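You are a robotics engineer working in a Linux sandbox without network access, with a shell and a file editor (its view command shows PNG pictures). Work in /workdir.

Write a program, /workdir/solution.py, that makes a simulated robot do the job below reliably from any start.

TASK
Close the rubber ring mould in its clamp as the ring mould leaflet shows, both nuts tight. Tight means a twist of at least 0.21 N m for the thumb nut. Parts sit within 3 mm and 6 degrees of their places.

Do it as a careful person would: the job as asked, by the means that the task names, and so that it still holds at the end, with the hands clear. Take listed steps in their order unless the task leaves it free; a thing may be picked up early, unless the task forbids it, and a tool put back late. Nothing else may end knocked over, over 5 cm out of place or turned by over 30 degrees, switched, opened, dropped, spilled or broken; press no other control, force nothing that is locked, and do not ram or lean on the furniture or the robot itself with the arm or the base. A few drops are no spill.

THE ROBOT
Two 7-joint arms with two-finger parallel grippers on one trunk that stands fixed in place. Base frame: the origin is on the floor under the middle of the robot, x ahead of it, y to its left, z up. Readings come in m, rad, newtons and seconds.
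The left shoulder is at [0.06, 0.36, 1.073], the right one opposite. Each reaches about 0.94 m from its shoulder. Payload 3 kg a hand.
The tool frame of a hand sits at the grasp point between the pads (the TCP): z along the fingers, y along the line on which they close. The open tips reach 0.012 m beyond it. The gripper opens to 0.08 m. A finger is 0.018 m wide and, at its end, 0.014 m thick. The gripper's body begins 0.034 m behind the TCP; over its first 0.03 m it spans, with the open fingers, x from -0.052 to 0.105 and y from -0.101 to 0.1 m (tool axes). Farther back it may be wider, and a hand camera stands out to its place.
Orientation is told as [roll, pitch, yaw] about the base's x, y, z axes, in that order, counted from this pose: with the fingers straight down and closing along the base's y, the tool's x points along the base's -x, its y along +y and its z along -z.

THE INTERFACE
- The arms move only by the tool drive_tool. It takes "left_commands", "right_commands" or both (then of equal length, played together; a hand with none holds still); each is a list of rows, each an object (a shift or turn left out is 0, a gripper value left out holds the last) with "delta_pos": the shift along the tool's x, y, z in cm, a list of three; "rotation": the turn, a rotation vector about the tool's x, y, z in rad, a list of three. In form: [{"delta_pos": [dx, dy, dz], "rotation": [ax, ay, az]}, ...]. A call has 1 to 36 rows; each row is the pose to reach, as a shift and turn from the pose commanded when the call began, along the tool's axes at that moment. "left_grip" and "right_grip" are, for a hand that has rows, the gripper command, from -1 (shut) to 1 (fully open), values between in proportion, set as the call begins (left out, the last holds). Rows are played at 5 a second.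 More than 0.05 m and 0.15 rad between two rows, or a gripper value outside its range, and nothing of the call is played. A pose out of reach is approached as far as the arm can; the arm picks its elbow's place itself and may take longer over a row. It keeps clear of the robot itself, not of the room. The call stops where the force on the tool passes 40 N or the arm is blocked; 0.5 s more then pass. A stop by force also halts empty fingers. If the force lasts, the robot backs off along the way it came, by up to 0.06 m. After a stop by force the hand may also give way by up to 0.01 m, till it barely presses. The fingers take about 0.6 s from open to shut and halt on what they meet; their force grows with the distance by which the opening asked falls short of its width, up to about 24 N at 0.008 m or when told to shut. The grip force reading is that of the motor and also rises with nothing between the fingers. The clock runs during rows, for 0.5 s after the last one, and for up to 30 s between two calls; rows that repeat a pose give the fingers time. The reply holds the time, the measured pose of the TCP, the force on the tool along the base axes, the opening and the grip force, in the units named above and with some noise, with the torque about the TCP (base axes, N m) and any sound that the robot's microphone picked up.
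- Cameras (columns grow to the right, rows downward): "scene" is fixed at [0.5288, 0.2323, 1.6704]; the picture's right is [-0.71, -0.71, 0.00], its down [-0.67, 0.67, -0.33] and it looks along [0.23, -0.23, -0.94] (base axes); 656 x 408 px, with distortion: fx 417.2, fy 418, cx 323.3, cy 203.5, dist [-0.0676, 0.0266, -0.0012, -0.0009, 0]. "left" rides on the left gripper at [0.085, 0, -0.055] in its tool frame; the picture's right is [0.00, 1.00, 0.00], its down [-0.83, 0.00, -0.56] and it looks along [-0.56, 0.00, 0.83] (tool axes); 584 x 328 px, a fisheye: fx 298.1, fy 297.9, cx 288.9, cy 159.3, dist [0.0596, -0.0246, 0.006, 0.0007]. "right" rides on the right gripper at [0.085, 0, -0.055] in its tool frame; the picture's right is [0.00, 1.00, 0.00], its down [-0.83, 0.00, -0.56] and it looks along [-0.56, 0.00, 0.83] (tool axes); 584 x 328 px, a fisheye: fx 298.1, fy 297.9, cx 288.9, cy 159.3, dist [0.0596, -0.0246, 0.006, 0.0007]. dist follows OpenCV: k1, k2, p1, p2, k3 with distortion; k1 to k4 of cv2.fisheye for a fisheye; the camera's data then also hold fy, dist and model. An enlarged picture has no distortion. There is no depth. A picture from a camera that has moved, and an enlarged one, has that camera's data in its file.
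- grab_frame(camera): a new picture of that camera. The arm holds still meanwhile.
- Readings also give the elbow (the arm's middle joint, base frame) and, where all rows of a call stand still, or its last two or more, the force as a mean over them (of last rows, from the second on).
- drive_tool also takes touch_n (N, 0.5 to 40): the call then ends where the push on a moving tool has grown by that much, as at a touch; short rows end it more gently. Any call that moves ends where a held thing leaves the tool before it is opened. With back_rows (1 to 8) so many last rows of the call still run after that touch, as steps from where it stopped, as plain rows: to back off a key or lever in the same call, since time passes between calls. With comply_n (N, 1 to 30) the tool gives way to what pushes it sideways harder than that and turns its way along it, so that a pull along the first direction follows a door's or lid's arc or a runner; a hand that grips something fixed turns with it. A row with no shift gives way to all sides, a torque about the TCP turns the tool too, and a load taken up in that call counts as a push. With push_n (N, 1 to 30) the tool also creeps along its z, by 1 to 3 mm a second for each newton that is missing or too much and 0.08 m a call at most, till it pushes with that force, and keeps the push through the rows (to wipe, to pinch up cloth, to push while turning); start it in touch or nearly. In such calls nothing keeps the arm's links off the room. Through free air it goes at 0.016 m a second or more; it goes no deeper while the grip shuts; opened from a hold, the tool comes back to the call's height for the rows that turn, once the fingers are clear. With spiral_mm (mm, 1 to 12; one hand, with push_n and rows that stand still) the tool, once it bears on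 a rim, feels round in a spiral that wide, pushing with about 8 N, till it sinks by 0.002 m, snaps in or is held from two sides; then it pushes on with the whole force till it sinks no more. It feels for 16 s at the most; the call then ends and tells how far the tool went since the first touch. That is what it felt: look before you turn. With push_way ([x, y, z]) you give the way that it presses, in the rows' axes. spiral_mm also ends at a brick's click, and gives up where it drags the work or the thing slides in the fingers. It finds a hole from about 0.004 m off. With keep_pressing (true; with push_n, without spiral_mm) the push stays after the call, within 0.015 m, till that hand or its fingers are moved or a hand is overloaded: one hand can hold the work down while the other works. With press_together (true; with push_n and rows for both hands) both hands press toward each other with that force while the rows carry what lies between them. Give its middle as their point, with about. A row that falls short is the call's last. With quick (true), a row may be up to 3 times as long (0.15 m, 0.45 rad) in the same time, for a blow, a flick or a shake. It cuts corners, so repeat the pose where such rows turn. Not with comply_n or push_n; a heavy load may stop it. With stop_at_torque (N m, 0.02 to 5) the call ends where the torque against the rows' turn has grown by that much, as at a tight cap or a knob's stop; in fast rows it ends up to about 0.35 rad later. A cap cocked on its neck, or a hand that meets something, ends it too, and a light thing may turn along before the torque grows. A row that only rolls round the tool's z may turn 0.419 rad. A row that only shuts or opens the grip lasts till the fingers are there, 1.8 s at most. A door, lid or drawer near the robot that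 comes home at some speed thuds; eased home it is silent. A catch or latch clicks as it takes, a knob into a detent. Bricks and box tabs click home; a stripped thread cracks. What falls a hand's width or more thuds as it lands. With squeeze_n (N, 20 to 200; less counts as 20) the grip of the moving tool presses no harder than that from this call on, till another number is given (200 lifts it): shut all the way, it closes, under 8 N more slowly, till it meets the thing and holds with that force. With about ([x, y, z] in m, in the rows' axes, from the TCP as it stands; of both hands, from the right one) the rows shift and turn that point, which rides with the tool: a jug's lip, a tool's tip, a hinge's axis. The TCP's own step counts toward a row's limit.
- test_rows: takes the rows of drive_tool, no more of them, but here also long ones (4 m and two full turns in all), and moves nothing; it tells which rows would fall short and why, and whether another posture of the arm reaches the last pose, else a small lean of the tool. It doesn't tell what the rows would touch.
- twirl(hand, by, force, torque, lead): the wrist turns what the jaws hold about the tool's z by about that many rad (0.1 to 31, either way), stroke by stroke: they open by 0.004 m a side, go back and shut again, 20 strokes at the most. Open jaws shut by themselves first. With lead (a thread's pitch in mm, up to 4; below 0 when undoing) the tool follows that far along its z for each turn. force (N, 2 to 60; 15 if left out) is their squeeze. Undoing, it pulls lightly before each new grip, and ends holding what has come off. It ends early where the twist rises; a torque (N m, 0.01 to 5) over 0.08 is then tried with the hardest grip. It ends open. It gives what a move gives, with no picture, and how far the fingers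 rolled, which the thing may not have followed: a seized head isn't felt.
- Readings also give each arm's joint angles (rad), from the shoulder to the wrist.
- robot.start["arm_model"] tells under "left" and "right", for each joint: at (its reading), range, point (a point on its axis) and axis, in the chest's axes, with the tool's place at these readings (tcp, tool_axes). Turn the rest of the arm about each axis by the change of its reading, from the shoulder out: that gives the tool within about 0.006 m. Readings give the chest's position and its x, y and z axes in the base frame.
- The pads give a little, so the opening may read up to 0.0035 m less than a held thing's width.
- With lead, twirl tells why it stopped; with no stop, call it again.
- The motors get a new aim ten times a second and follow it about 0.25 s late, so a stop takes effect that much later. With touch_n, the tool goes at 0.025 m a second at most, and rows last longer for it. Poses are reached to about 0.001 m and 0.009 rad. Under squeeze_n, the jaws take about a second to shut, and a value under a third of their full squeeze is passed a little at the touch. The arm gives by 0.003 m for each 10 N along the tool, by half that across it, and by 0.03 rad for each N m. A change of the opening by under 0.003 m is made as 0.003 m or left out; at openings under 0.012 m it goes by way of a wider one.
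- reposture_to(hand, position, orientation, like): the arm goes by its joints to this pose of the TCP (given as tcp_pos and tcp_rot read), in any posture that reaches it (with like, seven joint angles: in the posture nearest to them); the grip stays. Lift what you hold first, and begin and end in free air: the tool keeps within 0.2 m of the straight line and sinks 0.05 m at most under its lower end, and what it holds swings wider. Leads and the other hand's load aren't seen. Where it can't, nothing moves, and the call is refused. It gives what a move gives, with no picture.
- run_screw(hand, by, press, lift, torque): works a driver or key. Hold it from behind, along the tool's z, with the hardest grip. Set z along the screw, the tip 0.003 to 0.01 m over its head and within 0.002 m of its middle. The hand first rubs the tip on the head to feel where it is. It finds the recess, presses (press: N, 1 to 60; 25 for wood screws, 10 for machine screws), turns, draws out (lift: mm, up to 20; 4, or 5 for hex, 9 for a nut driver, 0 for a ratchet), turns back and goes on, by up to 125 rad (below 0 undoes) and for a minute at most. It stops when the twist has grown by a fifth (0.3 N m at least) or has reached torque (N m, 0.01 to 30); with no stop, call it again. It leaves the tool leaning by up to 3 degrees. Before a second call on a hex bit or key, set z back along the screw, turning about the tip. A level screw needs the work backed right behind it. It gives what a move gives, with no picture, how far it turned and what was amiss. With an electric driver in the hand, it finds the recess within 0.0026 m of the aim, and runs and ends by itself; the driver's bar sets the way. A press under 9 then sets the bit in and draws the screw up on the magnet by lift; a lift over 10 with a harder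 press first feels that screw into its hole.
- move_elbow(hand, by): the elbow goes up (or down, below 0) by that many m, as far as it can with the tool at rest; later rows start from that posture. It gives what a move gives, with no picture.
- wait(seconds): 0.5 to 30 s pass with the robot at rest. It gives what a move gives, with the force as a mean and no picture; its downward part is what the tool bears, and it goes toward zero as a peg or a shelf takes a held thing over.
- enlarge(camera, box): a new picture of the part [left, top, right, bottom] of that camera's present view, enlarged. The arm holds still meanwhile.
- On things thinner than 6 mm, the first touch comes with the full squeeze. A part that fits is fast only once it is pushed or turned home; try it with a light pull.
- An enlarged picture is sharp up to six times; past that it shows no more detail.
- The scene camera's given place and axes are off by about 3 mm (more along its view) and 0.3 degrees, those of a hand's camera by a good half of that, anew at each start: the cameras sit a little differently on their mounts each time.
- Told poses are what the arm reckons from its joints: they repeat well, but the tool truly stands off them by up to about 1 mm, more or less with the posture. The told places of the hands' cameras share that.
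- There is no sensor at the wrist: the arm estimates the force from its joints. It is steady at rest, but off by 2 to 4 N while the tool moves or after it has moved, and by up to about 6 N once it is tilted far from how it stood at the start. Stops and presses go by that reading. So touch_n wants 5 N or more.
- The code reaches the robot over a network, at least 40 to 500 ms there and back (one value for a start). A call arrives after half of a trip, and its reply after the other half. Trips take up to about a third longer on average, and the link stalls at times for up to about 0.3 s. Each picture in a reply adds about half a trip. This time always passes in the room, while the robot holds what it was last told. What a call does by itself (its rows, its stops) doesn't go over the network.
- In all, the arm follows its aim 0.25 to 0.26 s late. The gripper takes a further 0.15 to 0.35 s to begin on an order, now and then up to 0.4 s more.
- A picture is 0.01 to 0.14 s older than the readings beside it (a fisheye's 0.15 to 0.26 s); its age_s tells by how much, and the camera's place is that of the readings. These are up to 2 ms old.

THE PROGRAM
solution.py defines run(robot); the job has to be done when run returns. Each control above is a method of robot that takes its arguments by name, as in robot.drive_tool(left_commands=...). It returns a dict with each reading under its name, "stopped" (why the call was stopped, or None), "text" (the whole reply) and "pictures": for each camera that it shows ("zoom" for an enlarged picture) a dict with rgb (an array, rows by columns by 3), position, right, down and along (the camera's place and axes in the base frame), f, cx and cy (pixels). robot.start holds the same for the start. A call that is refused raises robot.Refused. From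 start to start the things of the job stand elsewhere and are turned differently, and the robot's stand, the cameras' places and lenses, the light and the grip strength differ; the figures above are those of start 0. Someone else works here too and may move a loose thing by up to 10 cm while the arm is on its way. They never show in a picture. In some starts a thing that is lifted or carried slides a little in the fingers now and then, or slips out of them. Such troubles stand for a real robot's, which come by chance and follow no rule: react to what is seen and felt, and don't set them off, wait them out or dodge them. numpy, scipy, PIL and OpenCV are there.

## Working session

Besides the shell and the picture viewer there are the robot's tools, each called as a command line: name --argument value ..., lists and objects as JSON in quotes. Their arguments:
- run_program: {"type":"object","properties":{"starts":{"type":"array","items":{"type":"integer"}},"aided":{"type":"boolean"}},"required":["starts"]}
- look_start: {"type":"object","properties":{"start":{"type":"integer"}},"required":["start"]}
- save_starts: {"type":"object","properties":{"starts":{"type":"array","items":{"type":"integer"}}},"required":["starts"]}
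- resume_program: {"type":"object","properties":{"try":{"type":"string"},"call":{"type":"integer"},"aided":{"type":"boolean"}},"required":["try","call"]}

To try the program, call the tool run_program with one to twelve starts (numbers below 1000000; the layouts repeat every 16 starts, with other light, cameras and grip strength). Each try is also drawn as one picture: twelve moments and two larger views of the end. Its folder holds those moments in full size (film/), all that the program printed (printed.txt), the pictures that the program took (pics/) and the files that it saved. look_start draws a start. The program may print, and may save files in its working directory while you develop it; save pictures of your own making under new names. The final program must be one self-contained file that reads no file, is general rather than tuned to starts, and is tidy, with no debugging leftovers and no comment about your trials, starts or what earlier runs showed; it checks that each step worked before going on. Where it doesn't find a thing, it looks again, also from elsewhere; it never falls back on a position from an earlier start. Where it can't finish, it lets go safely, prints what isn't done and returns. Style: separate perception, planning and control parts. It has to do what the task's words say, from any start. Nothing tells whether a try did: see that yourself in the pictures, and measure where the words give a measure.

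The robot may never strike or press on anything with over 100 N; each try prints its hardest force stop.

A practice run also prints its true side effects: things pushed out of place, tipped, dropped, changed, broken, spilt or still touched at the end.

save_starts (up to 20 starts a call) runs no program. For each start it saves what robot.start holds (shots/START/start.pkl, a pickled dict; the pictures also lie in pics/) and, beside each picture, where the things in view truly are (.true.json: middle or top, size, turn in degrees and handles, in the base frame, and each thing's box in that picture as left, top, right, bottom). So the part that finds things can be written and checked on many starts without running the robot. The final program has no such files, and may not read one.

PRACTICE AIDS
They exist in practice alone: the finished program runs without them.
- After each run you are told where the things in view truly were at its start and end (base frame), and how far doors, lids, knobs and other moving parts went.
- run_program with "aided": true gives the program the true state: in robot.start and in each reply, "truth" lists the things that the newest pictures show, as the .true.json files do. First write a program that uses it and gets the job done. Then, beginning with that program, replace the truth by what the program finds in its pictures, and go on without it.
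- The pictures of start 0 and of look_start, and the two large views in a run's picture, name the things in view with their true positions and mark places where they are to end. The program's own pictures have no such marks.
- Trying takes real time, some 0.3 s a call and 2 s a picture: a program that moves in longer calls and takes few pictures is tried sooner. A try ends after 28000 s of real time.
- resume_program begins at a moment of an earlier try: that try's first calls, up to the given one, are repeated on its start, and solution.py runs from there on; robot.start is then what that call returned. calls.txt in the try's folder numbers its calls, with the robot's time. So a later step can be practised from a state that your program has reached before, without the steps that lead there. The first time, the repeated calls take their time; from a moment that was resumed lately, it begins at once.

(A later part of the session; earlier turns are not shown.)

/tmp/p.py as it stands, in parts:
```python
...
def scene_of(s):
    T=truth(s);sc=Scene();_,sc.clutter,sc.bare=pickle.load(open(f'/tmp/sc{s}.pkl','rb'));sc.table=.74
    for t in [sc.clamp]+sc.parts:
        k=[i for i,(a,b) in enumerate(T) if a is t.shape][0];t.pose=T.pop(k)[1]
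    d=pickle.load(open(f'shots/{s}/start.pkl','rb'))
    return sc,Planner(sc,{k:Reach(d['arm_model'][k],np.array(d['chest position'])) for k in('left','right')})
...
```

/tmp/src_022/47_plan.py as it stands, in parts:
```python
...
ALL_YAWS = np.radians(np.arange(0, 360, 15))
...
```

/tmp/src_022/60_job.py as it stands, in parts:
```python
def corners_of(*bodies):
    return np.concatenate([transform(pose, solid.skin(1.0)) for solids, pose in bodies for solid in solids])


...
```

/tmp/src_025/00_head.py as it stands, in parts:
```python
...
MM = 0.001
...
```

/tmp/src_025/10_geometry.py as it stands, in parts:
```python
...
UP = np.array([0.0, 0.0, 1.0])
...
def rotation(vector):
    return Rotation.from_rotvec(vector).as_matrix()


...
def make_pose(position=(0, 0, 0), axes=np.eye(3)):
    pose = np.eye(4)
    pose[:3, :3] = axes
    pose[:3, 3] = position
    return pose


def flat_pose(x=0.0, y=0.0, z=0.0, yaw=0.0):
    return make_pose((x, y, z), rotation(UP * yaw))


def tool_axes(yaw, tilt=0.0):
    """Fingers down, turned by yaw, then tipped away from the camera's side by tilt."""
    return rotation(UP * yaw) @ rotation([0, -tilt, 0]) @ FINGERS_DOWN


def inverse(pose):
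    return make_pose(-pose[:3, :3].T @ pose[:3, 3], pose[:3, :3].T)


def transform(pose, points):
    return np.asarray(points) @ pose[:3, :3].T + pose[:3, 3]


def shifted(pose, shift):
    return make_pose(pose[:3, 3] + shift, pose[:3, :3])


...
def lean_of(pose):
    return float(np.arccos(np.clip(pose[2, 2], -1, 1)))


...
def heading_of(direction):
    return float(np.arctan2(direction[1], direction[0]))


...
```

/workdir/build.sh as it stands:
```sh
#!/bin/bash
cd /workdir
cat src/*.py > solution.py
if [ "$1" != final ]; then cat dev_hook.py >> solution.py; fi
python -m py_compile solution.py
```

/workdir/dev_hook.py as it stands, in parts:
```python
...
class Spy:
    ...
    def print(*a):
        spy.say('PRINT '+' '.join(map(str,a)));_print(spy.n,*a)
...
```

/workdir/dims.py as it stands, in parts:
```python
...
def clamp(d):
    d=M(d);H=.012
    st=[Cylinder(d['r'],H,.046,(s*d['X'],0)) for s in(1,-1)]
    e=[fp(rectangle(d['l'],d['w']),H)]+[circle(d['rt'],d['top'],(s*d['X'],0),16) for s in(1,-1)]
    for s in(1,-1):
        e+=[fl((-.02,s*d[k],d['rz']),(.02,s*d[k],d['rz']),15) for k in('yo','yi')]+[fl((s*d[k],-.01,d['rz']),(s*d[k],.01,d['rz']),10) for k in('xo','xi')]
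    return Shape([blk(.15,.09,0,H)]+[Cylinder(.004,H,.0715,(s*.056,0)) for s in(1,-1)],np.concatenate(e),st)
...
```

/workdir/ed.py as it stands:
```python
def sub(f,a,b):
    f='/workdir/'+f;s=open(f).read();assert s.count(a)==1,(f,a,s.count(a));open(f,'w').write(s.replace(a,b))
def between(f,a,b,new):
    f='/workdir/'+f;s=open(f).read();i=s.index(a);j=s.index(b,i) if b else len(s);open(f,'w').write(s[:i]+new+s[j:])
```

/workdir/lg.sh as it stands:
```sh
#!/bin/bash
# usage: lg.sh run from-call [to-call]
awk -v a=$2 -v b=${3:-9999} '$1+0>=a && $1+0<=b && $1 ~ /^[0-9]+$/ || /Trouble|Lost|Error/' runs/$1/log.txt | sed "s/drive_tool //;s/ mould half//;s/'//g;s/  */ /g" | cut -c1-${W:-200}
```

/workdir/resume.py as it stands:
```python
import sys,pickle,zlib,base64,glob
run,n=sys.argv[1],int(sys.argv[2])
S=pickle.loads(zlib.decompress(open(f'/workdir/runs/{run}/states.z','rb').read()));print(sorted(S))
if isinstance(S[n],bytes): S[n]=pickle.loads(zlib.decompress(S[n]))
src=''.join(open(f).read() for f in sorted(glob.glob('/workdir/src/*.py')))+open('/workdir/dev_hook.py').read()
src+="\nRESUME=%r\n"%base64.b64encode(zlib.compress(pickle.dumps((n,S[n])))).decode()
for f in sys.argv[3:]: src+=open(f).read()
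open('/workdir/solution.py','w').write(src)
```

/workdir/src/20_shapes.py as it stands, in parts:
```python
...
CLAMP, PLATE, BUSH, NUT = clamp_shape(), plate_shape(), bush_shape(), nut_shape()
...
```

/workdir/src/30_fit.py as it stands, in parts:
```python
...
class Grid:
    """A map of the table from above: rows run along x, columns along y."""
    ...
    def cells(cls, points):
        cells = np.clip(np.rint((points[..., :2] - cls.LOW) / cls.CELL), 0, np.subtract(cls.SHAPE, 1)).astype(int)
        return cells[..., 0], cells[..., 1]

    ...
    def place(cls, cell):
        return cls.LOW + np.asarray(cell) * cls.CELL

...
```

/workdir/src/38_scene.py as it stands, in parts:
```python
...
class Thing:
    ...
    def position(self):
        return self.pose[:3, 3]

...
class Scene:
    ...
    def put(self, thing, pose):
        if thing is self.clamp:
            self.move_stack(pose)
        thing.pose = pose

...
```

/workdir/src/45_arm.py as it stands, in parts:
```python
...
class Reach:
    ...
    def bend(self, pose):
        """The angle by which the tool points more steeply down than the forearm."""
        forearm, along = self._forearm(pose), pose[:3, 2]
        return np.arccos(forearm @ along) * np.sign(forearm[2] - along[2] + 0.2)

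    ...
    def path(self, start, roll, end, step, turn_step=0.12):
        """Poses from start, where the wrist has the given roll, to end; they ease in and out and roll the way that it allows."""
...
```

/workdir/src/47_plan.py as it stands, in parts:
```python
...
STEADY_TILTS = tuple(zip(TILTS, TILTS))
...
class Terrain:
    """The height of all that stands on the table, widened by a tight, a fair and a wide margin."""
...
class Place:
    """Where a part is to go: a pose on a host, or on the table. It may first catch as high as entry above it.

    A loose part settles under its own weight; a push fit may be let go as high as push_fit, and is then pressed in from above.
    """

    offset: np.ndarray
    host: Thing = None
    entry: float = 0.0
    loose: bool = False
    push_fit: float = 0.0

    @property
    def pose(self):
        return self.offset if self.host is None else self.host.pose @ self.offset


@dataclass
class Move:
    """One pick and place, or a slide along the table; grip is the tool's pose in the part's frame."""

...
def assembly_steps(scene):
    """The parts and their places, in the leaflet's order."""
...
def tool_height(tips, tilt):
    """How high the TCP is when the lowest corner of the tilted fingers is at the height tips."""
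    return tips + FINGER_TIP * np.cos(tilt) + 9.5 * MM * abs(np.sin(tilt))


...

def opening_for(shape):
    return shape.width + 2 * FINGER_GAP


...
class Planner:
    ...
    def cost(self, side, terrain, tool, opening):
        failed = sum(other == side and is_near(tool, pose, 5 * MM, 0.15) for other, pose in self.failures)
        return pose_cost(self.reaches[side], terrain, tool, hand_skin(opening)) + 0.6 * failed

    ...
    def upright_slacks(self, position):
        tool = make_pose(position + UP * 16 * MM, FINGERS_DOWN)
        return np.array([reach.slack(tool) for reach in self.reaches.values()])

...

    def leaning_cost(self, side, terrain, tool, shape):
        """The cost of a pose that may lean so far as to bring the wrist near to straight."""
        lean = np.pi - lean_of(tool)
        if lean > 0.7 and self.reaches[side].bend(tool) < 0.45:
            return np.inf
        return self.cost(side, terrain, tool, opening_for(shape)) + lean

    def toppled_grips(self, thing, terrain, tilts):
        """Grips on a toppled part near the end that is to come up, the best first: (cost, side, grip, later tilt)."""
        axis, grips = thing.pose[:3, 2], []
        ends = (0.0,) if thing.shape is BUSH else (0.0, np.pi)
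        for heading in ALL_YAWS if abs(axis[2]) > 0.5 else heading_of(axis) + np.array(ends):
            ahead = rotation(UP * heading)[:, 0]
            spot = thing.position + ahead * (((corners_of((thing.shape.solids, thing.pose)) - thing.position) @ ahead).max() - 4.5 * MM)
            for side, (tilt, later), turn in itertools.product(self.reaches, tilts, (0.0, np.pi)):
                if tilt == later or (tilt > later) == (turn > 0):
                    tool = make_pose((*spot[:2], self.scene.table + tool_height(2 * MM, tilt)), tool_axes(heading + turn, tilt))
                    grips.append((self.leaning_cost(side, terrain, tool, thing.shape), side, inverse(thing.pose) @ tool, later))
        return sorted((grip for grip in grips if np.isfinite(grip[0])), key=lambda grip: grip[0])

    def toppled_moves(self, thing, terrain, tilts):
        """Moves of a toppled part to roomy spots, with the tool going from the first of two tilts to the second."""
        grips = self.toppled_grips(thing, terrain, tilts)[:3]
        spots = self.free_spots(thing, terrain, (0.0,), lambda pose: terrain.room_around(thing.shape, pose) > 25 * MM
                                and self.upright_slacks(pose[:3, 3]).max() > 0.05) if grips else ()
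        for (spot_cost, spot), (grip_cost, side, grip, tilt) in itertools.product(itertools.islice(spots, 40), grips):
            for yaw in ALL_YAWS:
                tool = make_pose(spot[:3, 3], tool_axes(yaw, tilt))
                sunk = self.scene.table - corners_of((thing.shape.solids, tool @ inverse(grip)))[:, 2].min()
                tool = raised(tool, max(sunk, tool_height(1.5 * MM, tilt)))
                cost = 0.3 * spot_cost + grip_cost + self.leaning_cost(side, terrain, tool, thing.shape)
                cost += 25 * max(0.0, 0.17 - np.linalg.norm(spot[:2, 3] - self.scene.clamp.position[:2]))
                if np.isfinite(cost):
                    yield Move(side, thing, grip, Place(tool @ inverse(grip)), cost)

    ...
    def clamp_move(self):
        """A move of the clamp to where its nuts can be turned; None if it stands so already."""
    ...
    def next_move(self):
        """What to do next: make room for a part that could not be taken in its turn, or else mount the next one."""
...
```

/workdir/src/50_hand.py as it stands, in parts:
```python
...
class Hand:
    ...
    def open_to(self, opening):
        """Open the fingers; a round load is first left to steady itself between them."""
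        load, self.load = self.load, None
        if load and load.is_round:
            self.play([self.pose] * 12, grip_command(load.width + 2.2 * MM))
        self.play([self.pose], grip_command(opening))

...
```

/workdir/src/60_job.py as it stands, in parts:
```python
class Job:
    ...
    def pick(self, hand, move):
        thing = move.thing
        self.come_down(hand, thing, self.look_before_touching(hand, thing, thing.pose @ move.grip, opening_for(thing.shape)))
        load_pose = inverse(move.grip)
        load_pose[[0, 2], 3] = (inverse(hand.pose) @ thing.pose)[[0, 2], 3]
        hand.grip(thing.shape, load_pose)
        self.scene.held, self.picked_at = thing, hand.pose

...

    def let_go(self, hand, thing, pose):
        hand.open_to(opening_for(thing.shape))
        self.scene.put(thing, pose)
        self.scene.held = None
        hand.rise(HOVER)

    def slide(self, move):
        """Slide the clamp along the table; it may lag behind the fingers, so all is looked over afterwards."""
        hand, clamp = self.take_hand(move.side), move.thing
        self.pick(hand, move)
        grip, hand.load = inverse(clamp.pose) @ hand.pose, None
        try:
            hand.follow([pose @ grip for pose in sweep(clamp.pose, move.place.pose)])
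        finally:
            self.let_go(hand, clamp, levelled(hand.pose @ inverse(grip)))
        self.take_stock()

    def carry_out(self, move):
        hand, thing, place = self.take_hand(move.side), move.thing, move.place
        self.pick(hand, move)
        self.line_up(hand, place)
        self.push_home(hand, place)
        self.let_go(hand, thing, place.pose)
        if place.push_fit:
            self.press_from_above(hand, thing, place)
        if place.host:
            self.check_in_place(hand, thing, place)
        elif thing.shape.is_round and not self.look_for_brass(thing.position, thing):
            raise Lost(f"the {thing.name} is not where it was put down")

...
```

```bash
cd /workdir && cat ed.py && python - <<'E'
from ed import *
f='src/47_plan.py'
sub(f,'''    @property
    def tools(self):
        return [self.thing.pose @ self.grip, self.place.pose @ self.grip]
''','''    @property
    def shape(self):
        return as_gripped(self.thing.shape, self.grip)

    @property
    def tools(self):
        return [self.thing.pose @ self.grip, self.place.pose @ self.grip]
''')
sub(f,'''def opening_for(shape):''','''def as_gripped(shape, grip):
    """The shape with the width that it has between the fingers: a lying part may be taken by its ends."""
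    return replace(shape, width=shape.height) if abs(grip[2, 1]) > 0.7 else shape


def opening_for(shape):''')
between(f,'    def leaning_cost(','    def toppled_moves(','''    def leaning_cost(self, side, terrain, tool, shape):
        """The cost of a pose that may lean so far as to bring the wrist near to straight."""
        lean = np.pi - lean_of(tool)
        if lean > 0.7 and self.reaches[side].bend(tool) < 0.45:
            return np.inf
        return self.cost(side, terrain, tool, opening_for(shape)) + lean

    def toppled_grips(self, thing, terrain, tilts):
        """Grips on a toppled part, the best first: (cost, side, grip, later tilt).

        It is taken near the end that is to come up or, if it is only to be carried, also by both its ends.
        """
        axis, corners = thing.pose[:3, 2], corners_of((thing.shape.solids, thing.pose))
        lying, ends = abs(axis[2]) < 0.5, (0.0,) if thing.shape is BUSH else (0.0, np.pi)
        holds, grips = [], []
        for heading in heading_of(axis) + np.array(ends) if lying else ALL_YAWS:
            ahead = rotation(UP * heading)[:, 0]
            holds.append((heading, thing.position + ahead * (((corners - thing.position) @ ahead).max() - 4.5 * MM)))
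        if lying and tilts is STEADY_TILTS:
            holds.append((heading_of(axis) + np.pi / 2, thing.position + axis * thing.shape.height / 2))
        for (heading, spot), side, (tilt, later), turn in itertools.product(holds, self.reaches, tilts, (0.0, np.pi)):
            if tilt == later or (tilt > later) == (turn > 0):
                tool = make_pose((*spot[:2], self.scene.table + tool_height(2 * MM, tilt)), tool_axes(heading + turn, tilt))
                grip = inverse(thing.pose) @ tool
                grips.append((self.leaning_cost(side, terrain, tool, as_gripped(thing.shape, grip)), side, grip, later))
        return sorted((grip for grip in grips if np.isfinite(grip[0])), key=lambda grip: grip[0])

''')
sub(f,'self.leaning_cost(side, terrain, tool, thing.shape)\n                cost +=','self.leaning_cost(side, terrain, tool, as_gripped(thing.shape, grip))\n                cost +=')
f='src/60_job.py'
sub(f,'thing.pose @ move.grip, opening_for(thing.shape)))','thing.pose @ move.grip, opening_for(move.shape)))')
sub(f,'hand.grip(thing.shape, load_pose)','hand.grip(move.shape, load_pose)')
sub(f,'''    def let_go(self, hand, thing, pose):
        hand.open_to(opening_for(thing.shape))
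        self.scene.put(thing, pose)''','''    def let_go(self, hand, move, pose):
        hand.open_to(opening_for(move.shape))
        self.scene.put(move.thing, pose)''')
sub(f,'self.let_go(hand, clamp, levelled','self.let_go(hand, move, levelled')
sub(f,'self.let_go(hand, thing, place.pose)','self.let_go(hand, move, place.pose)')
E
grep -n "def toppled_moves" -B3 -A3 src/47_plan.py; cat src/35_find.py | sed -n 1,199p
```

```text
def sub(f,a,b):
    f='/workdir/'+f;s=open(f).read();assert s.count(a)==1,(f,a,s.count(a));open(f,'w').write(s.replace(a,b))
def between(f,a,b,new):
    f='/workdir/'+f;s=open(f).read();i=s.index(a);j=s.index(b,i) if b else len(s);open(f,'w').write(s[:i]+new+s[j:])
314-                grips.append((self.leaning_cost(side, terrain, tool, as_gripped(thing.shape, grip)), side, grip, later))
315-        return sorted((grip for grip in grips if np.isfinite(grip[0])), key=lambda grip: grip[0])
316-
317:    def toppled_moves(self, thing, terrain, tilts):
318-        """Moves of a toppled part to roomy spots, with the tool going from the first of two tilts to the second."""
319-        grips = self.toppled_grips(thing, terrain, tilts)[:3]
320-        spots = self.free_spots(thing, terrain, (0.0,), lambda pose: terrain.room_around(thing.shape, pose) > 25 * MM
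ON_TABLE = (0.01, 0.01, 0.3 * MM, 0.0003, 0.0003, 0.3)
ANY_HEIGHT = (0.01, 0.01, 0.01, 0.002, 0.002, 0.3)
IN_STACK = (1 * MM, 1 * MM, 0.1 * MM, 0.0003, 0.0003, 0.02)
ON_STUD = (0.1 * MM, 0.1 * MM, 3 * MM, 0.0003, 0.0003, 0.3)
IN_SEAT = (0.3 * MM, 0.3 * MM, 2 * MM, 0.0003, 0.0003, 0.02)
COCKED = (3 * MM, 3 * MM, 3 * MM, 0.1, 0.1, 0.1)
IN_FINGERS = (1 * MM, 0.3 * MM, 2 * MM, 0.002, 0.03, 0.003)
FAIR_SUPPORT, CLEAR_SUPPORT, PLAIN_SUPPORT, FULL_SUPPORT = 0.42, 0.52, 0.6, 0.78


def levelled(pose):
    return flat_pose(*pose[:3, 3], yaw_of(pose))


def fit_resting(views, shape, pose, leeway, others, reach=4 * MM):
    """A fit of a part that is not held; a round one has no turn about its axis to be found."""
    spins = shape.is_round and abs(pose[2, 2]) > 0.5
    return fit_pose(views, shape, pose, leeway[:5] + (1e-3,) if spins else leeway, others, reach=reach)


def likeliest(fits):
    """The best of some fits; the first is the one expected, and gives way only to a clearly better one."""
    expected, *others = fits
    return max([(expected, expected[1] + 0.08)] + [(fit, fit[1]) for fit in others], key=lambda entry: entry[1])[0]


def level_or_cocked(view, shape, fit, others):
    """The fit, unless it is poor and the part is plainly seen to lie cocked there, with one side up on something."""
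    if shape.is_round or fit[1] > FULL_SUPPORT:
        return fit
    cocked = fit_pose([view], shape, fit[0], COCKED, others, reach=4 * MM)
    return likeliest([fit, cocked]) if cocked[1] > FULL_SUPPORT else fit


def hull_slice(views, masks, z):
    """The cells at height z that the views, bar one in five, show inside their masks; NaN where none looks."""
    layers = np.sort([view.from_above(mask, z) for view, mask in zip(views, masks)], 0)
    return np.take_along_axis(layers, np.isfinite(layers).sum(0, keepdims=True) // 5, 0)[0]


def table_height(views):
    """Roughly the height at which the views agree best on where the table's top shows."""
    def discord(z):
        layers = [view.from_above(view.colours["table"], z) for view in views]
        shared = np.isfinite(layers).sum(0) > 1
        most, least = np.fmax.reduce(layers)[shared], np.fmin.reduce(layers)[shared]
        return (most - least).sum() / max(most.sum(), 1.0) if most.sum() > 2000 else 1.0

    rough = min(np.arange(0.56, 0.92, 0.02), key=discord)
    return min(rough + np.arange(-16, 17, 4) * MM, key=discord) - 4 * MM


def table_top(bare):
    """The map's cells that lie on the table: the smallest rectangle round all that is seen bare."""
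    top = np.zeros(Grid.SHAPE, np.uint8)
    cells = np.argwhere(ndimage.binary_opening(bare, iterations=8))[:, ::-1].astype(np.int32)
    if len(cells):
        cv2.fillConvexPoly(top, cv2.boxPoints(cv2.minAreaRect(cells)).round().astype(np.int32), 1)
    return top > 0


def wide_parts(mask):
    """The parts of a map's mask that are wider than any part of the mould."""
    return Grid.depth_inside(Grid.depth_inside(mask) <= 0.06) < 0.06


def peaks_of(scores, least, spacing):
    """The cells at which a map's scores peak, the highest first and one to a ridge."""
    ridges, count = ndimage.label((scores > least) & (scores > ndimage.maximum_filter(scores, int(spacing / Grid.CELL)) - 1e-4), np.ones((3, 3)))
    return sorted(ndimage.maximum_position(scores, ridges, range(1, count + 1)), key=lambda cell: -scores[cell])


def outline_template(shape, yaw):
    """Weights that add up the cells inside the outline and take off those in a band around it."""
    corners = shape.outline @ rotation(UP * yaw)[:2, :2].T
    half = int(np.abs(corners).max() / Grid.CELL) + 4
    inside = np.zeros((8 * (2 * half + 1),) * 2, np.uint8)
    cv2.fillConvexPoly(inside, np.rint(8 * (corners[:, ::-1] / Grid.CELL + half) + 3.5).astype(np.int32), 1)
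    band = (cv2.distanceTransform(1 - inside, cv2.DIST_L2, 3) < 20) & (inside == 0)
    inside, band = (cv2.resize(part.astype(np.float32), None, fx=1 / 8, fy=1 / 8, interpolation=cv2.INTER_AREA)
                    for part in (inside, band))
    return inside / inside.sum() - band / band.sum()


def outline_matches(views, shape, table, allowed, colours):
    """Poses at which the shape's outline stands out in its colours, the best first, with their scores."""
    shoulder = max(shape.waist, shape.height - 6 * MM)
    evidence = hull_slice(views, [np.any([view.colours[name] for name in colours], 0) for view in views], table + shoulder)
    if shape.waist < shape.height:
        evidence = np.fmin(evidence, hull_slice(views, [~view.colours["table"] for view in views], table + shape.waist))
    evidence = np.nan_to_num(evidence, nan=0.4)
    yaws = np.arange(0, np.pi, np.radians(5)) if shape.period >= np.pi else [0.0]
    best, best_yaw = np.zeros(Grid.SHAPE, np.float32), np.zeros(Grid.SHAPE, np.float32)
    for yaw in yaws:
        scores = cv2.filter2D(evidence, -1, outline_template(shape, yaw)) * allowed
        best_yaw[scores > best] = yaw
        best = np.maximum(best, scores)
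    return [(flat_pose(*Grid.place(cell), table, best_yaw[cell]), float(best[cell])) for cell in peaks_of(best, 0.42, shape.width)[:8]]


def look_alike_turns(shape):
    """Turns that leave the outline as it is, or nearly, but not the part."""
    return {2 * np.pi: (0.0, np.pi), np.pi / 6: (0.0, np.pi / 12)}.get(shape.period, (0.0,))


def fit_any_way_round(view, shape, pose, others):
    fits = [fit_resting([view], shape, pose @ flat_pose(yaw=turn), ON_TABLE, others) for turn in look_alike_turns(shape)]
    return max(fits, key=lambda fit: fit[1])


def fit_held(view, shape, pose, axes, others):
    """Where a held part is, which may have slid or tipped between the fingers; axes are the tool's."""
    fits = []
    for tip, slide in itertools.product((0.0, 0.15, -0.15), (0, 3, 6, -3, 9, 12)):
        guess = nudged(pose, np.concatenate([-UP * slide * MM, axes[:, 1] * tip]))
        fits.append(fit_pose([view], shape, guess, IN_FINGERS, others, reach=2.5 * MM, axes=axes))
        if fits[-1][1] > FULL_SUPPORT:
            break
    return likeliest(fits)


def fit_view_by_view(views, shape, pose, others):
    """The mean of the fits to each view alone, which bears cameras that disagree a little."""
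    shown = [share_shown(view, shape, pose, others) for view in views]
    fits = [fit_resting([view], shape, pose, ON_TABLE, others) for view, share in zip(views, shown) if share > 0.6 * max(shown)]
    if not fits:
        return pose, 0.0
    weights = np.array([support for _, support in fits]) ** 3 + 1e-6
    step = np.average([pose_difference(fitted, pose) for fitted, _ in fits], 0, weights)
    return nudged(pose, step), float(np.mean([support for _, support in fits]))


def looks_hollow(views, top):
    """Whether a brass part's top has a dark middle, as the bush's funnel has."""
    middle = top + np.concatenate([circle(radius * MM, 0, count=12)[:, :3] for radius in (1, 2.5, 4)])
    rim = top + circle(6.5 * MM, 0, count=24)[:, :3]
    ratios = [np.percentile(view.sample(view.project(middle))[:, 0], 15) / np.median(view.sample(view.project(rim))[:, 0] + 1)
              for view in views if view.clear_of(middle, ()).all()]
    return bool(ratios) and np.median(ratios) < 0.8


def brass_top_agrees(views, shape, pose):
    return not (shape.is_round and is_upright(pose)) or looks_hollow(views, transform(pose, UP * shape.height)) == (shape is BUSH)


def sightings(views, shape, table, allowed, others=(), colours=None):
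    """Where the views show a part of this shape standing on the table: (merit, shape, pose), merit up to 1."""
    found = []
    for guess, score in outline_matches(views, shape, table, allowed, colours or [shape.colour]):
        fits = [fit_view_by_view(views, shape, guess @ flat_pose(yaw=turn), others) for turn in look_alike_turns(shape)]
        pose, support = max(fits, key=lambda fit: fit[1])
        if support > 0.45:
            found.append((support * np.sqrt(score) * (1 if brass_top_agrees(views, shape, pose) else 0.6), shape, pose))
    return found


def brass_spots(views, table, allowed):
    """Places on the table at which something small looks like brass, the likeliest first."""
    def share_of_views(z):
        layers = np.array([view.from_above(view.colours["gold"], z) for view in views])
        return np.nansum(layers, 0) / np.maximum(np.isfinite(layers).sum(0), 1)

    disc = outline_template(SLIM, 0.0)
    scores = np.max([cv2.filter2D(share_of_views(table + z * MM).astype(np.float32), -1, disc) for z in (12, 22, 33)], 0) * allowed
    return [np.append(Grid.place(cell), table) for cell in peaks_of(scores, 0.25, 40 * MM)[:6]]


def silhouette_match(view, shape, pose, evidence):
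    """Slide the part over the table to where its silhouette stands out best: (score, pose)."""
    def shrunk(image):
        return cv2.resize(image.astype(np.float32), None, fx=0.25, fy=0.25, interpolation=cv2.INTER_AREA)

    inside = shrunk(view.shadow_of([(shape.solids, pose)], 0.0))
    if inside.sum() < 9:
        return 0.0, pose
    reach = int(0.4 * np.sqrt(inside.sum())) | 1
    near = cv2.dilate(inside, cv2.getStructuringElement(cv2.MORPH_ELLIPSE, (reach + 2, reach + 2)))
    left, top, width, height = cv2.boundingRect((near > 0).astype(np.uint8))
    template = (inside / inside.sum() - (near - inside) / (near - inside).sum())[top:top + height, left:left + width]
    _, score, _, corner = cv2.minMaxLoc(cv2.matchTemplate(shrunk(evidence), template, cv2.TM_CCORR))
    middle = corners_of((shape.solids, pose)).mean(0)
    pixel = view.project(middle) + 4 * (np.array(corner) - (left, top))
    return score, shifted(pose, view.on_level(pixel, middle[2]) - middle)


def close_sightings(view, shape, spot, others):
    """Fits of a brass part near the spot, standing and in each of its rests: (pose, support)."""
    evidence = (0.5 * view.colours["gold"] + 0.5 * ~view.colours["table"]) * (view.unblocked & ~view.shadow_of(others, 1.5 * MM))
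    fits = []
    for rest in (np.eye(4), *shape.rests):
        yaws = ALL_YAWS if abs(rest[2, 2]) < 0.5 else (0.0,)
        matches = sorted((silhouette_match(view, shape, flat_pose(*spot, yaw) @ rest, evidence) for yaw in yaws), key=lambda match: -match[0])
        for _, guess in matches[:4]:
            score, guess = silhouette_match(view, shape, guess, evidence)
            if score > 0.3:
                fits.append(fit_resting([view], shape, guess, ON_TABLE, others))
    return fits
```

```bash
cd /workdir && cat > /tmp/q2.py <<'E'
import sys; sys.path.insert(0,'/tmp'); sys.path.insert(0,'/workdir')
from p import *
rng=np.random.default_rng(100+int(sys.argv[1]))
for s in range(int(sys.argv[1]),16,2):
  for name,ri in (('stout',0),('slim',0),('slim',0),('bush',0),('bush',1)):
    sc,P=scene_of(s);t=getattr(sc,name);t0=time.time()
    m=P.clamp_move()
    if m: sc.clamp.pose=m.place.pose
    home=t.position[:2].copy()
    for th,pl in assembly_steps(sc):
        if th is t: break
        th.pose=pl.pose;sc.mounted.append(th)
    ter=Terrain(sc,[t])
    for _ in range(400):
        p=home+(sc.clamp.position[:2]-home)*rng.uniform(0,.7)+rng.normal(0,.05,2)
        t.pose=flat_pose(*p,.74,rng.uniform(0,6.28))@t.shape.rests[ri]
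        if ter.room[Grid.cells(corners_of((t.shape.solids,t.pose)))].min()>.0005: break
    o=[];t0=time.time()
    for k in range(6):
        if t.stands: break
        try: m=P.next_move()
        except Trouble: m=None
        if m is None: o.append(f"NONE p={t.position} room={Terrain(sc,[t]).room[Grid.cells(corners_of((t.shape.solids,t.pose)))].min():.3f} slack={P.upright_slacks(t.position)} grips={len(P.toppled_grips(t,Terrain(sc,[t]),STEADY_TILTS))}");break
        if m.thing is not t:
            o.append('['+m.thing.name+']');sc.put(m.thing,m.place.pose if isinstance(m,Move) else shifted(m.thing.pose,m.shift));continue
        o.append(f"{m.side[0]}{'E' if m.shape is not t.shape else ''}{[round(np.pi-lean_of(x),2) for x in m.tools]} {np.linalg.norm(m.place.pose[:2,3]-t.position[:2]):.2f} c{m.cost:.1f}")
        q=m.place.pose;l=lean_of(q)
        if l<.5 or (l>2.6 and name!='bush'): t.pose=flat_pose(*q[:2,3],.74)
        elif l>2.6: t.pose=q
        else: t.pose=flat_pose(*transform(q,UP*t.shape.height*.6)[:2],.74,heading_of(q[:3,2]))@t.shape.rests[0]
    print(s,name,ri,' | '.join(o),round(time.time()-t0,1),flush=True)
E
python /tmp/r72.py | head -3 | cut -c1-200; (python /tmp/q2.py 0 > /tmp/q0.txt 2>&1 & python /tmp/q2.py 1 > /tmp/q1.txt 2>&1; wait); cat /tmp/q0.txt /tmp/q1.txt
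```

```text
[0.72 0.12 0.75]
[(np.float64(0.0), 'left', array([[-0.  , -0.  ,  1.  , -0.01],
       [-1.  ,  0.  ,  0.  ,  0.  ],
0 stout 0 [thumb nut] | l[0.87, 0.51] 0.01 c1.9 2.9
0 slim 0 [thumb nut] | l[0.51, 0.87] 0.05 c2.1 1.9
0 slim 0 [thumb nut] | l[0.0, 0.0] 0.03 c0.8 | l[0.51, 0.87] 0.08 c1.7 2.7
0 bush 0 r[0.51, 1.06] 0.32 c3.2 0.3
0 bush 1 r[0.87, 0.51] 0.26 c3.4 | r[0.51, 1.06] 0.02 c1.9 1.3
2 stout 0 r[0.51, 0.87] 0.06 c1.6 0.7
2 slim 0 rE[0.0, 0.0] 0.07 c2.6 | r[0.51, 0.87] 0.07 c2.2 1.1
2 slim 0 l[0.51, 0.87] 0.10 c4.2 0.5
2 bush 0 l[0.51, 1.06] 0.11 c4.1 0.4
2 bush 1 r[0.51, 0.87] 0.07 c2.3 | l[0.35, 0.35] 0.16 c2.6 | r[0.51, 1.06] 0.05 c1.9 2.1
4 stout 0 lE[0.0, 0.0] 0.10 c1.5 | l[0.51, 0.87] 0.03 c2.1 0.9
4 slim 0 lE[0.0, 0.0] 0.09 c2.0 | l[0.51, 0.87] 0.03 c2.3 1.0
4 slim 0 lE[0.0, 0.0] 0.03 c2.6 | l[0.51, 0.87] 0.05 c1.6 1.4
4 bush 0 lE[0.35, 0.35] 0.03 c1.9 | l[0.51, 1.06] 0.02 c1.7 0.7
4 bush 1 l[0.51, 0.87] 0.05 c1.5 | lE[0.0, 0.0] 0.02 c0.5 | l[0.51, 1.06] 0.01 c1.6 1.8
6 stout 0 l[0.51, 0.87] 0.08 c3.7 1.8
6 slim 0 l[0.87, 0.51] 0.05 c3.8 0.6
6 slim 0 l[0.51, 0.87] 0.02 c1.5 2.0
6 bush 0 NONE p=[0.89 0.04 0.75] room=0.047 slack=[-0.09 -0.13] grips=0 0.2
6 bush 1 l[0.51, 0.87] 0.07 c1.7 | l[0.0, 0.0] 0.03 c0.5 | l[0.51, 1.06] 0.02 c1.7 3.6
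8 stout 0 r[0.51, 0.87] 0.03 c2.1 1.7
8 slim 0 l[0.2, 0.2] 0.03 c1.3 | l[0.51, 0.87] 0.01 c2.4 3.0
8 slim 0 l[0.2, 0.2] 0.01 c2.0 | l[0.51, 0.87] 0.08 c2.4 2.5
8 bush 0 rE[0.2, 0.2] 0.03 c1.1 | r[0.51, 1.06] 0.02 c1.7 1.4
8 bush 1 r[0.51, 0.87] 0.03 c1.6 | rE[0.0, 0.0] 0.01 c0.6 | r[0.51, 1.06] 0.05 c1.8 2.8
10 stout 0 l[0.51, 0.87] 0.01 c1.4 2.0
10 slim 0 l[0.51, 0.87] 0.01 c1.4 2.2
10 slim 0 l[0.51, 0.87] 0.01 c1.4 2.1
10 bush 0 l[0.51, 1.06] 0.04 c2.4 0.7
10 bush 1 l[0.51, 0.87] 0.16 c2.2 | l[0.0, 0.0] 0.03 c0.6 | l[0.51, 1.06] 0.03 c1.8 2.6
12 stout 0 [pressure plate] | r[0.51, 0.87] 0.06 c2.2 2.4
12 slim 0 [pressure plate] | lE[0.0, 0.0] 0.04 c1.3 | r[0.51, 0.87] 0.04 c1.5 3.3
12 slim 0 [pressure plate] | r[0.2, 0.2] 0.07 c2.2 | r[0.51, 0.87] 0.02 c1.5 3.5
12 bush 0 l[0.35, 0.35] 0.04 c1.8 | l[0.51, 1.06] 0.02 c1.7 1.0
12 bush 1 l[0.51, 0.87] 0.02 c1.4 | l[0.51, 1.06] 0.02 c2.1 2.8
14 stout 0 r[0.0, 0.0] 0.17 c1.9 | r[0.51, 0.87] 0.04 c1.5 2.8
14 slim 0 rE[0.2, 0.2] 0.17 c2.0 | l[0.51, 0.87] 0.01 c1.5 3.1
14 slim 0 r[0.2, 0.2] 0.08 c2.4 | r[0.51, 0.87] 0.05 c2.1 2.3
14 bush 0 lE[0.2, 0.2] 0.07 c1.8 | r[0.51, 1.06] 0.03 c1.8 1.6
14 bush 1 l[0.51, 0.87] 0.09 c1.8 | l[0.51, 1.06] 0.01 c1.6 1.8
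1 stout 0 lE[0.0, 0.0] 0.00 c1.1 | l[0.51, 0.87] 0.06 c1.6 1.9
1 slim 0 [clamp] | r[0.87, 0.51] 0.07 c3.8 5.2
1 slim 0 r[0.0, 0.0] 0.06 c2.5 | r[0.51, 0.87] 0.13 c1.9 1.7
1 bush 0 rE[0.0, 0.0] 0.07 c1.0 | l[0.51, 1.06] 0.01 c1.6 1.8
1 bush 1 r[0.51, 0.87] 0.05 c1.6 | r[0.51, 1.06] 0.01 c1.9 2.8
3 stout 0 r[0.87, 0.51] 0.05 c1.8 0.9
3 slim 0 l[0.51, 0.87] 0.08 c1.9 2.1
3 slim 0 l[0.87, 0.51] 0.05 c1.6 2.1
3 bush 0 rE[0.2, 0.2] 0.06 c2.3 | l[0.51, 1.06] 0.06 c2.1 2.1
3 bush 1 l[0.51, 0.87] 0.11 c2.4 | lE[0.0, 0.0] 0.02 c0.5 | l[0.51, 1.06] 0.04 c1.7 2.8
5 stout 0 l[0.51, 0.87] 0.15 c5.9 0.8
5 slim 0 l[0.0, 0.0] 0.02 c0.5 | l[0.51, 0.87] 0.01 c1.4 2.2
5 slim 0 lE[0.0, 0.0] 0.03 c1.3 | l[0.51, 0.87] 0.09 c1.8 1.4
5 bush 0 l[0.0, 0.0] 0.06 c0.6 | r[0.51, 1.06] 0.01 c1.6 1.2
5 bush 1 l[0.51, 0.87] 0.03 c1.5 | l[0.51, 1.06] 0.01 c1.6 2.3
7 stout 0 l[0.51, 0.87] 0.01 c2.0 1.9
7 slim 0 r[0.51, 0.87] 0.01 c1.4 1.8
7 slim 0 l[0.51, 0.87] 0.01 c3.4 1.8
7 bush 0 [clamp] | lE[0.65, 0.65] 0.14 c4.5 | l[0.51, 1.06] 0.03 c1.7 6.0
7 bush 1 l[0.51, 0.87] 0.01 c1.5 | lE[0.0, 0.0] 0.02 c0.5 | l[0.51, 1.06] 0.04 c1.7 2.7
9 stout 0 [pink mould half] | lE[0.0, 0.0] 0.05 c1.8 | l[0.51, 0.87] 0.14 c2.0 2.7
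9 slim 0 [pink mould half] | rE[0.65, 0.65] 0.25 c4.1 | r[0.51, 0.87] 0.01 c1.4 3.3
9 slim 0 [pink mould half] | NONE p=[0.87 0.05 0.75] room=0.024 slack=[-0.08 -0.12] grips=0 1.2
9 bush 0 l[0.2, 0.2] 0.02 c1.3 | r[0.51, 1.06] 0.06 c1.8 1.4
9 bush 1 l[0.51, 0.87] 0.02 c1.4 | l[0.51, 1.06] 0.02 c1.7 2.4
11 stout 0 [sprue bush] | l[0.51, 0.87] 0.01 c3.5 2.2
11 slim 0 [sprue bush] | l[0.2, 0.2] 0.07 c4.2 | r[0.51, 0.87] 0.06 c1.7 3.2
11 slim 0 [sprue bush] | l[0.0, 0.0] 0.03 c4.1 | l[0.51, 0.87] 0.10 c1.8 3.2
11 bush 0 r[0.51, 1.06] 0.01 c2.1 0.6
11 bush 1 l[0.51, 0.87] 0.02 c1.4 | l[0.0, 0.0] 0.03 c0.5 | l[0.51, 1.06] 0.01 c1.6 3.0
13 stout 0 [thumb nut] | r[0.51, 0.87] 0.02 c1.4 3.0
13 slim 0 [thumb nut] | l[0.51, 0.87] 0.09 c1.8 2.9
13 slim 0 [thumb nut] | l[0.0, 0.0] 0.05 c1.1 | l[0.51, 0.87] 0.01 c1.4 3.0
13 bush 0 lE[0.35, 0.35] 0.07 c2.8 | l[0.51, 1.06] 0.04 c1.7 1.1
13 bush 1 [clamp] | l[0.35, 0.35] 0.09 c3.6 | l[0.51, 0.87] 0.08 c1.6 | l[0.51, 1.06] 0.02 c2.0 18.2
15 stout 0 NONE p=[ 0.61 -0.02  0.75] room=0.004 slack=[0.12 0.14] grips=0 0.5
15 slim 0 NONE p=[0.8  0.13 0.75] room=0.003 slack=[ 0.01 -0.1 ] grips=0 0.3
15 slim 0 l[0.0, 0.0] 0.04 c1.4 | l[0.51, 0.87] 0.04 c1.5 1.9
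15 bush 0 [clamp] | lE[0.65, 0.65] 0.15 c3.4 | l[0.51, 1.06] 0.03 c1.7 6.4
15 bush 1 NONE p=[0.88 0.08 0.77] room=0.026 slack=[-0.08 -0.14] grips=0 0.4
```

```bash
cd /workdir && python resume.py 031_start72 129 && python -m py_compile solution.py
```

```text
[37, 57, 76, 95, 112, 129, 145, 162, 179, 195, 211, 227, 245, 261, 278, 309]
```

resume_program --try "031_start72" --call 129

```text
start 72: the program ran to its end; ended at 1228 s after 228 calls; force stops 1, the hardest at 40 N; side effects: none; picture: runs/032_start72/film.png
truly, at the start (base frame, m): mould clamp middle [0.567, 0.009, 0.776], turned -114.0 degrees; yellow mould half middle [0.711, 0.236, 0.748], turned -19.0 degrees; pink mould half middle [0.714, -0.097, 0.748], turned -52.0 degrees; pressure plate middle [0.414, 0.083, 0.744], turned 80.0 degrees; slim brass core middle [0.707, 0.05, 0.751], turned -46.0 degrees; stout brass core middle [0.462, -0.139, 0.751], turned 25.0 degrees; brass sprue bush middle [0.637, -0.117, 0.757], turned -92.0 degrees; thumb nut middle [0.417, -0.087, 0.747], turned 27.0 degrees; thumb nut middle [0.575, -0.171, 0.747], turned -150.0 degrees; bush block middle [0.67, 0.14, 0.75], turned -90.0 degrees; ring mould leaflet middle [0.887, 0.107, 0.873], turned -92.0 degrees; orange case middle [0.62, 0.305, 0.749], turned -82.0 degrees; black case middle [0.53, 0.31, 0.749], turned -94.0 degrees; white card box right back ear middle [0.651, 0.392, 0.741], turned to 0.0 degrees (shut 90.0, open 0.0); white card box right lid wing middle [0.732, 0.402, 0.741], turned to 0.0 degrees (shut 90.0, open 0.0); white card box right side middle [0.568, 0.392, 0.741], turned to 0.0 degrees (shut 90.0, open 0.0)
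truly, at the end (base frame, m): mould clamp middle [0.565, 0.008, 0.776], turned -115.0 degrees; yellow mould half middle [0.565, 0.008, 0.76], turned -115.0 degrees; pink mould half middle [0.566, 0.008, 0.776], turned -115.0 degrees; pressure plate middle [0.565, 0.008, 0.788], turned 65.0 degrees; slim brass core middle [0.573, 0.023, 0.771], turned 163.0 degrees; stout brass core middle [0.559, -0.007, 0.771], turned 30.0 degrees; brass sprue bush middle [0.551, 0.015, 0.789], turned -96.0 degrees; thumb nut middle [0.588, 0.059, 0.799], turned -55.0 degrees; thumb nut middle [0.542, -0.043, 0.799], turned 153.0 degrees; white card box inner wall middle [0.436, 0.5, 0.741], turned to 0.0 degrees (shut 90.0, open 0.0); white card box wall top middle [0.46, 0.5, 0.741], turned to -0.0 degrees (shut 90.0, open 0.0); white card box front wall middle [0.485, 0.5, 0.741], turned to -0.0 degrees (shut 90.0, open 0.0); white card box right front ear middle [0.483, 0.392, 0.741], turned to -0.0 degrees (shut 90.0, open 0.0); white card box left front ear middle [0.483, 0.608, 0.741], turned to -0.0 degrees (shut 90.0, open 0.0); white card box middle [0.568, 0.5, 0.741], turned -90.0 degrees; white card box right side middle [0.568, 0.392, 0.741], turned to 0.0 degrees (shut 90.0, open 0.0)
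truly, parts that move: white card box right back ear turns from 90 (shut) to 0 (open) degrees: 0 at the start, 0 to 0 on the way, 0 at the end; white card box right lid wing turns from 90 (shut) to 0 (open) degrees: 0 at the start, 0 to 0 on the way, 0 at the end; white card box right side turns from 90 (shut) to 0 (open) degrees: 0 at the start, 0 to 0 on the way, 0 at the end; white card box inner wall turns from 90 (shut) to 0 (open) degrees: 0 at the start, 0 to 0 on the way, 0 at the end; white card box wall top turns from 90 (shut) to 0 (open) degrees: -0 at the start, -0 to -0 on the way, -0 at the end; white card box front wall turns from 90 (shut) to 0 (open) degrees: -0 at the start, -0 to -0 on the way, -0 at the end; white card box right front ear turns from 90 (shut) to 0 (open) degrees: -0 at the start, -0 to -0 on the way, -0 at the end; white card box left front ear turns from 90 (shut) to 0 (open) degrees: -0 at the start, -0 to -0 on the way, -0 at the end
133 Planning anew: the slim core lies otherwise than was planned for.
207 Set back: the part slipped out of the fingers.
357 The mould is closed and both nuts are tight.
```

```bash
cd /workdir && ./build.sh; cat ev.sh; echo; ./ev.sh 031_start67 | cut -c1-260 | head -70
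```

```text
#!/bin/bash
# usage: ev.sh run [from] [to]
W=400 ./lg.sh $1 ${2:-0} ${3:-9999} | sed -E "s/stops so far: [0-9]+, the hardest at [0-9]+ N//" | grep -E "carry_out|IDENT|TABLE|repost|PRINT|NUT|twirl|spiral|drag|Error|survey -> \[[a-z]" | sed -E 's/hand: (right|left), //;s/, lead: 1.25//;s/F=[^|]*//;s/\(press, \[[^]]*\], /(/;s/\(thumb, \[([^,]*),[^]]*\], /(\1 /g;s/the twist at the wrist rose to the torque asked for/ROSE/;s/np.float64//;s/fingers rolled//;s/ n=0//' | cut -c1-${W:-150}

 2 5 reposture_to l {position: [0.3798, 0.5001, 1.073], orientation: [0.0, 0.0, 0.0], like: [-0.41, -0.5, 0.0, 2.5, 0.0, 1.1, -0.41]} p=[ 379.9 500.3 
 13 46 TABLE 741.7 -> 740.2
 37 98 carry_out yellow right cost=2.6 host=clamp tilt=[0.0, 0.0]
 55 127 carry_out stout core right cost=0.0 host=yellow tilt=[0.0, 0.0]
 73 153 carry_out slim core right cost=0.0 host=yellow tilt=[0.0, 0.0]
 75 156 IDENT slim core True [(slim core, array([395.4, -36.3, 740.2]), 0, ), (sprue bush, array([703. , -1.9, 740.2]), 0, )]
 92 182 carry_out pink right cost=0.0 host=yellow mould half tilt=[0.0, 0.0]
110 210 carry_out pressure plate left cost=2.2 host=clamp tilt=[0.0, 0.0]
127 243 carry_out thumb nut left cost=0.0 host=clamp tilt=[0.0, 0.0]
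145 269 NUT ok=True play=7.36 []
145 269 carry_out thumb nut right cost=0.0 host=clamp tilt=[0.0, 0.0]
163 299 NUT ok=True play=7.36 []
165 300 NUT ok=True play=7.30 []
168 370 twirl r {by: 31.0, torque: 0.08} p=[515.4 -77.3 814. ] | : 15.01 strokes: 6
169 443 twirl r {by: (18.19), torque: 0.08} p=[515.6 -77.2 810.2] | : 15.708 strokes: 6
170 480 twirl r {by: (2.48), torque: 0.08} p=[515.3 -77.7 809.9] | : 2.478 strokes: 4
173 485 NUT ok=True play=0.78 []
175 490 NUT ok=True play=7.24 []
178 562 twirl r {by: 31.0, torque: 0.08} p=[603.5 -9.1 811.8] | : 16.93 strokes: 6
179 623 twirl r {by: (15.92), torque: 0.08} p=[603.5 -8.3 809. ] | : 12.566 strokes: 5
180 655 twirl r {by: (3.35), torque: 0.08} p=[603.4 -8.7 808.7] | : 3.351 strokes: 3
183 661 NUT ok=True play=0.75 []
186 699 twirl r {by: (4.76), torque: 0.08} p=[603.4 -8.5 807.2] | : 4.765 strokes: 5
189 704 NUT ok=True play=0.87 []
192 737 twirl r {by: (7.91), torque: 0.2} p=[515.4 -78.2 807.7] | : 4.939 strokes: 4 stopped: ROSE
195 746 NUT ok=True play=-0.09 []
198 773 twirl r {by: 3.52, torque: 0.42} p=[603.5 -9. 807.5] | : 3.526 strokes: 4
201 781 NUT ok=True play=0.06 []
204 804 twirl r {by: (3.8), torque: 0.3} p=[603.7 -9.3 808.8] | : 3.805 strokes: 3
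208 817 NUT ok=True play=0.10 []
211 844 twirl r {by: (4.01), torque: 0.3} p=[604.1 -10.3 808.7] | : 4.014 strokes: 3
214 853 NUT ok=True play=-0.18 []
217 881 twirl r {by: 3.52, torque: 0.3} p=[603.7 -9.7 808.2] | : 3.526 strokes: 3
218 883 PRINT Set back: a nut does not come tight.
220 889 reposture_to r {position: [0.3798, -0.4999, 1.073], orientation: [0.0, 0.0, 0.0], like: [-0.41, -0.5, 0.0, 2.5, 0.0, 1.1, -0.41]} p=[ 379.7 -5
234 927 NUT ok=True play=0.01 []
236 933 NUT ok=True play=-0.07 []
239 949 twirl r {by: (0.66), torque: 0.08} p=[603.4 -9.8 807.7] | : 0.0 strokes: 2 stopped: ROSE
242 957 NUT ok=True play=0.34 []
245 974 twirl r {by: (5.22), torque: 0.2} p=[515.6 -78. 808.5] | : 0.017 strokes: 2 stopped: ROSE
248 982 NUT ok=True play=0.04 []
251 1018 twirl r {by: (3.71), torque: 0.42} p=[603.7 -9.4 809.2] | : 3.7 strokes: 6
255 1030 NUT ok=True play=0.02 []
258 1049 twirl r {by: (3.64), torque: 0.3} p=[603.9 -10.1 808.1] | : 0.384 strokes: 2 stopped: ROSE
261 1056 NUT ok=True play=0.06 []
264 1093 twirl r {by: (3.84), torque: 0.42} p=[512.6 -78.5 809.2] | : 3.84 strokes: 4
267 1099 NUT ok=True play=0.07 []
270 1118 twirl r {by: (3.85), torque: 0.3} p=[514.3 -77.9 807. ] | : 0.75 strokes: 2 stopped: ROSE
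273 1125 reposture_to r {position: [0.3798, -0.4999, 1.073], orientation: [0.0, 0.0, 0.0], like: [-0.41, -0.5, 0.0, 2.5, 0.0, 1.1, -0.41]} p=[ 379.9 -
275 1131 NUT ok=True play=0.31 []
278 1187 twirl l {by: (5.09), torque: 0.42} p=[602.5 -9.6 808.7] | : 5.096 strokes: 6
281 1192 NUT ok=True play=0.38 []
284 1209 twirl l {by: (5.43), torque: 0.3} p=[603. -8.7 807.4] | : 0.192 strokes: 2 stopped: ROSE
287 1214 NUT ok=True play=0.42 []
287 1214 carry_out sprue bush left cost=0.0 host=pink tilt=[0.0, 0.0]
302 1237 l n=5 {push_n: 14.0, spiral_mm: 3} p=[569.6 -57.3 804.2] | the left tool went since the first touch: [-0.0007, 0.0002, -0.0107] stopped in ro
317 1273 PRINT The mould is closed and both nuts are tight.
```

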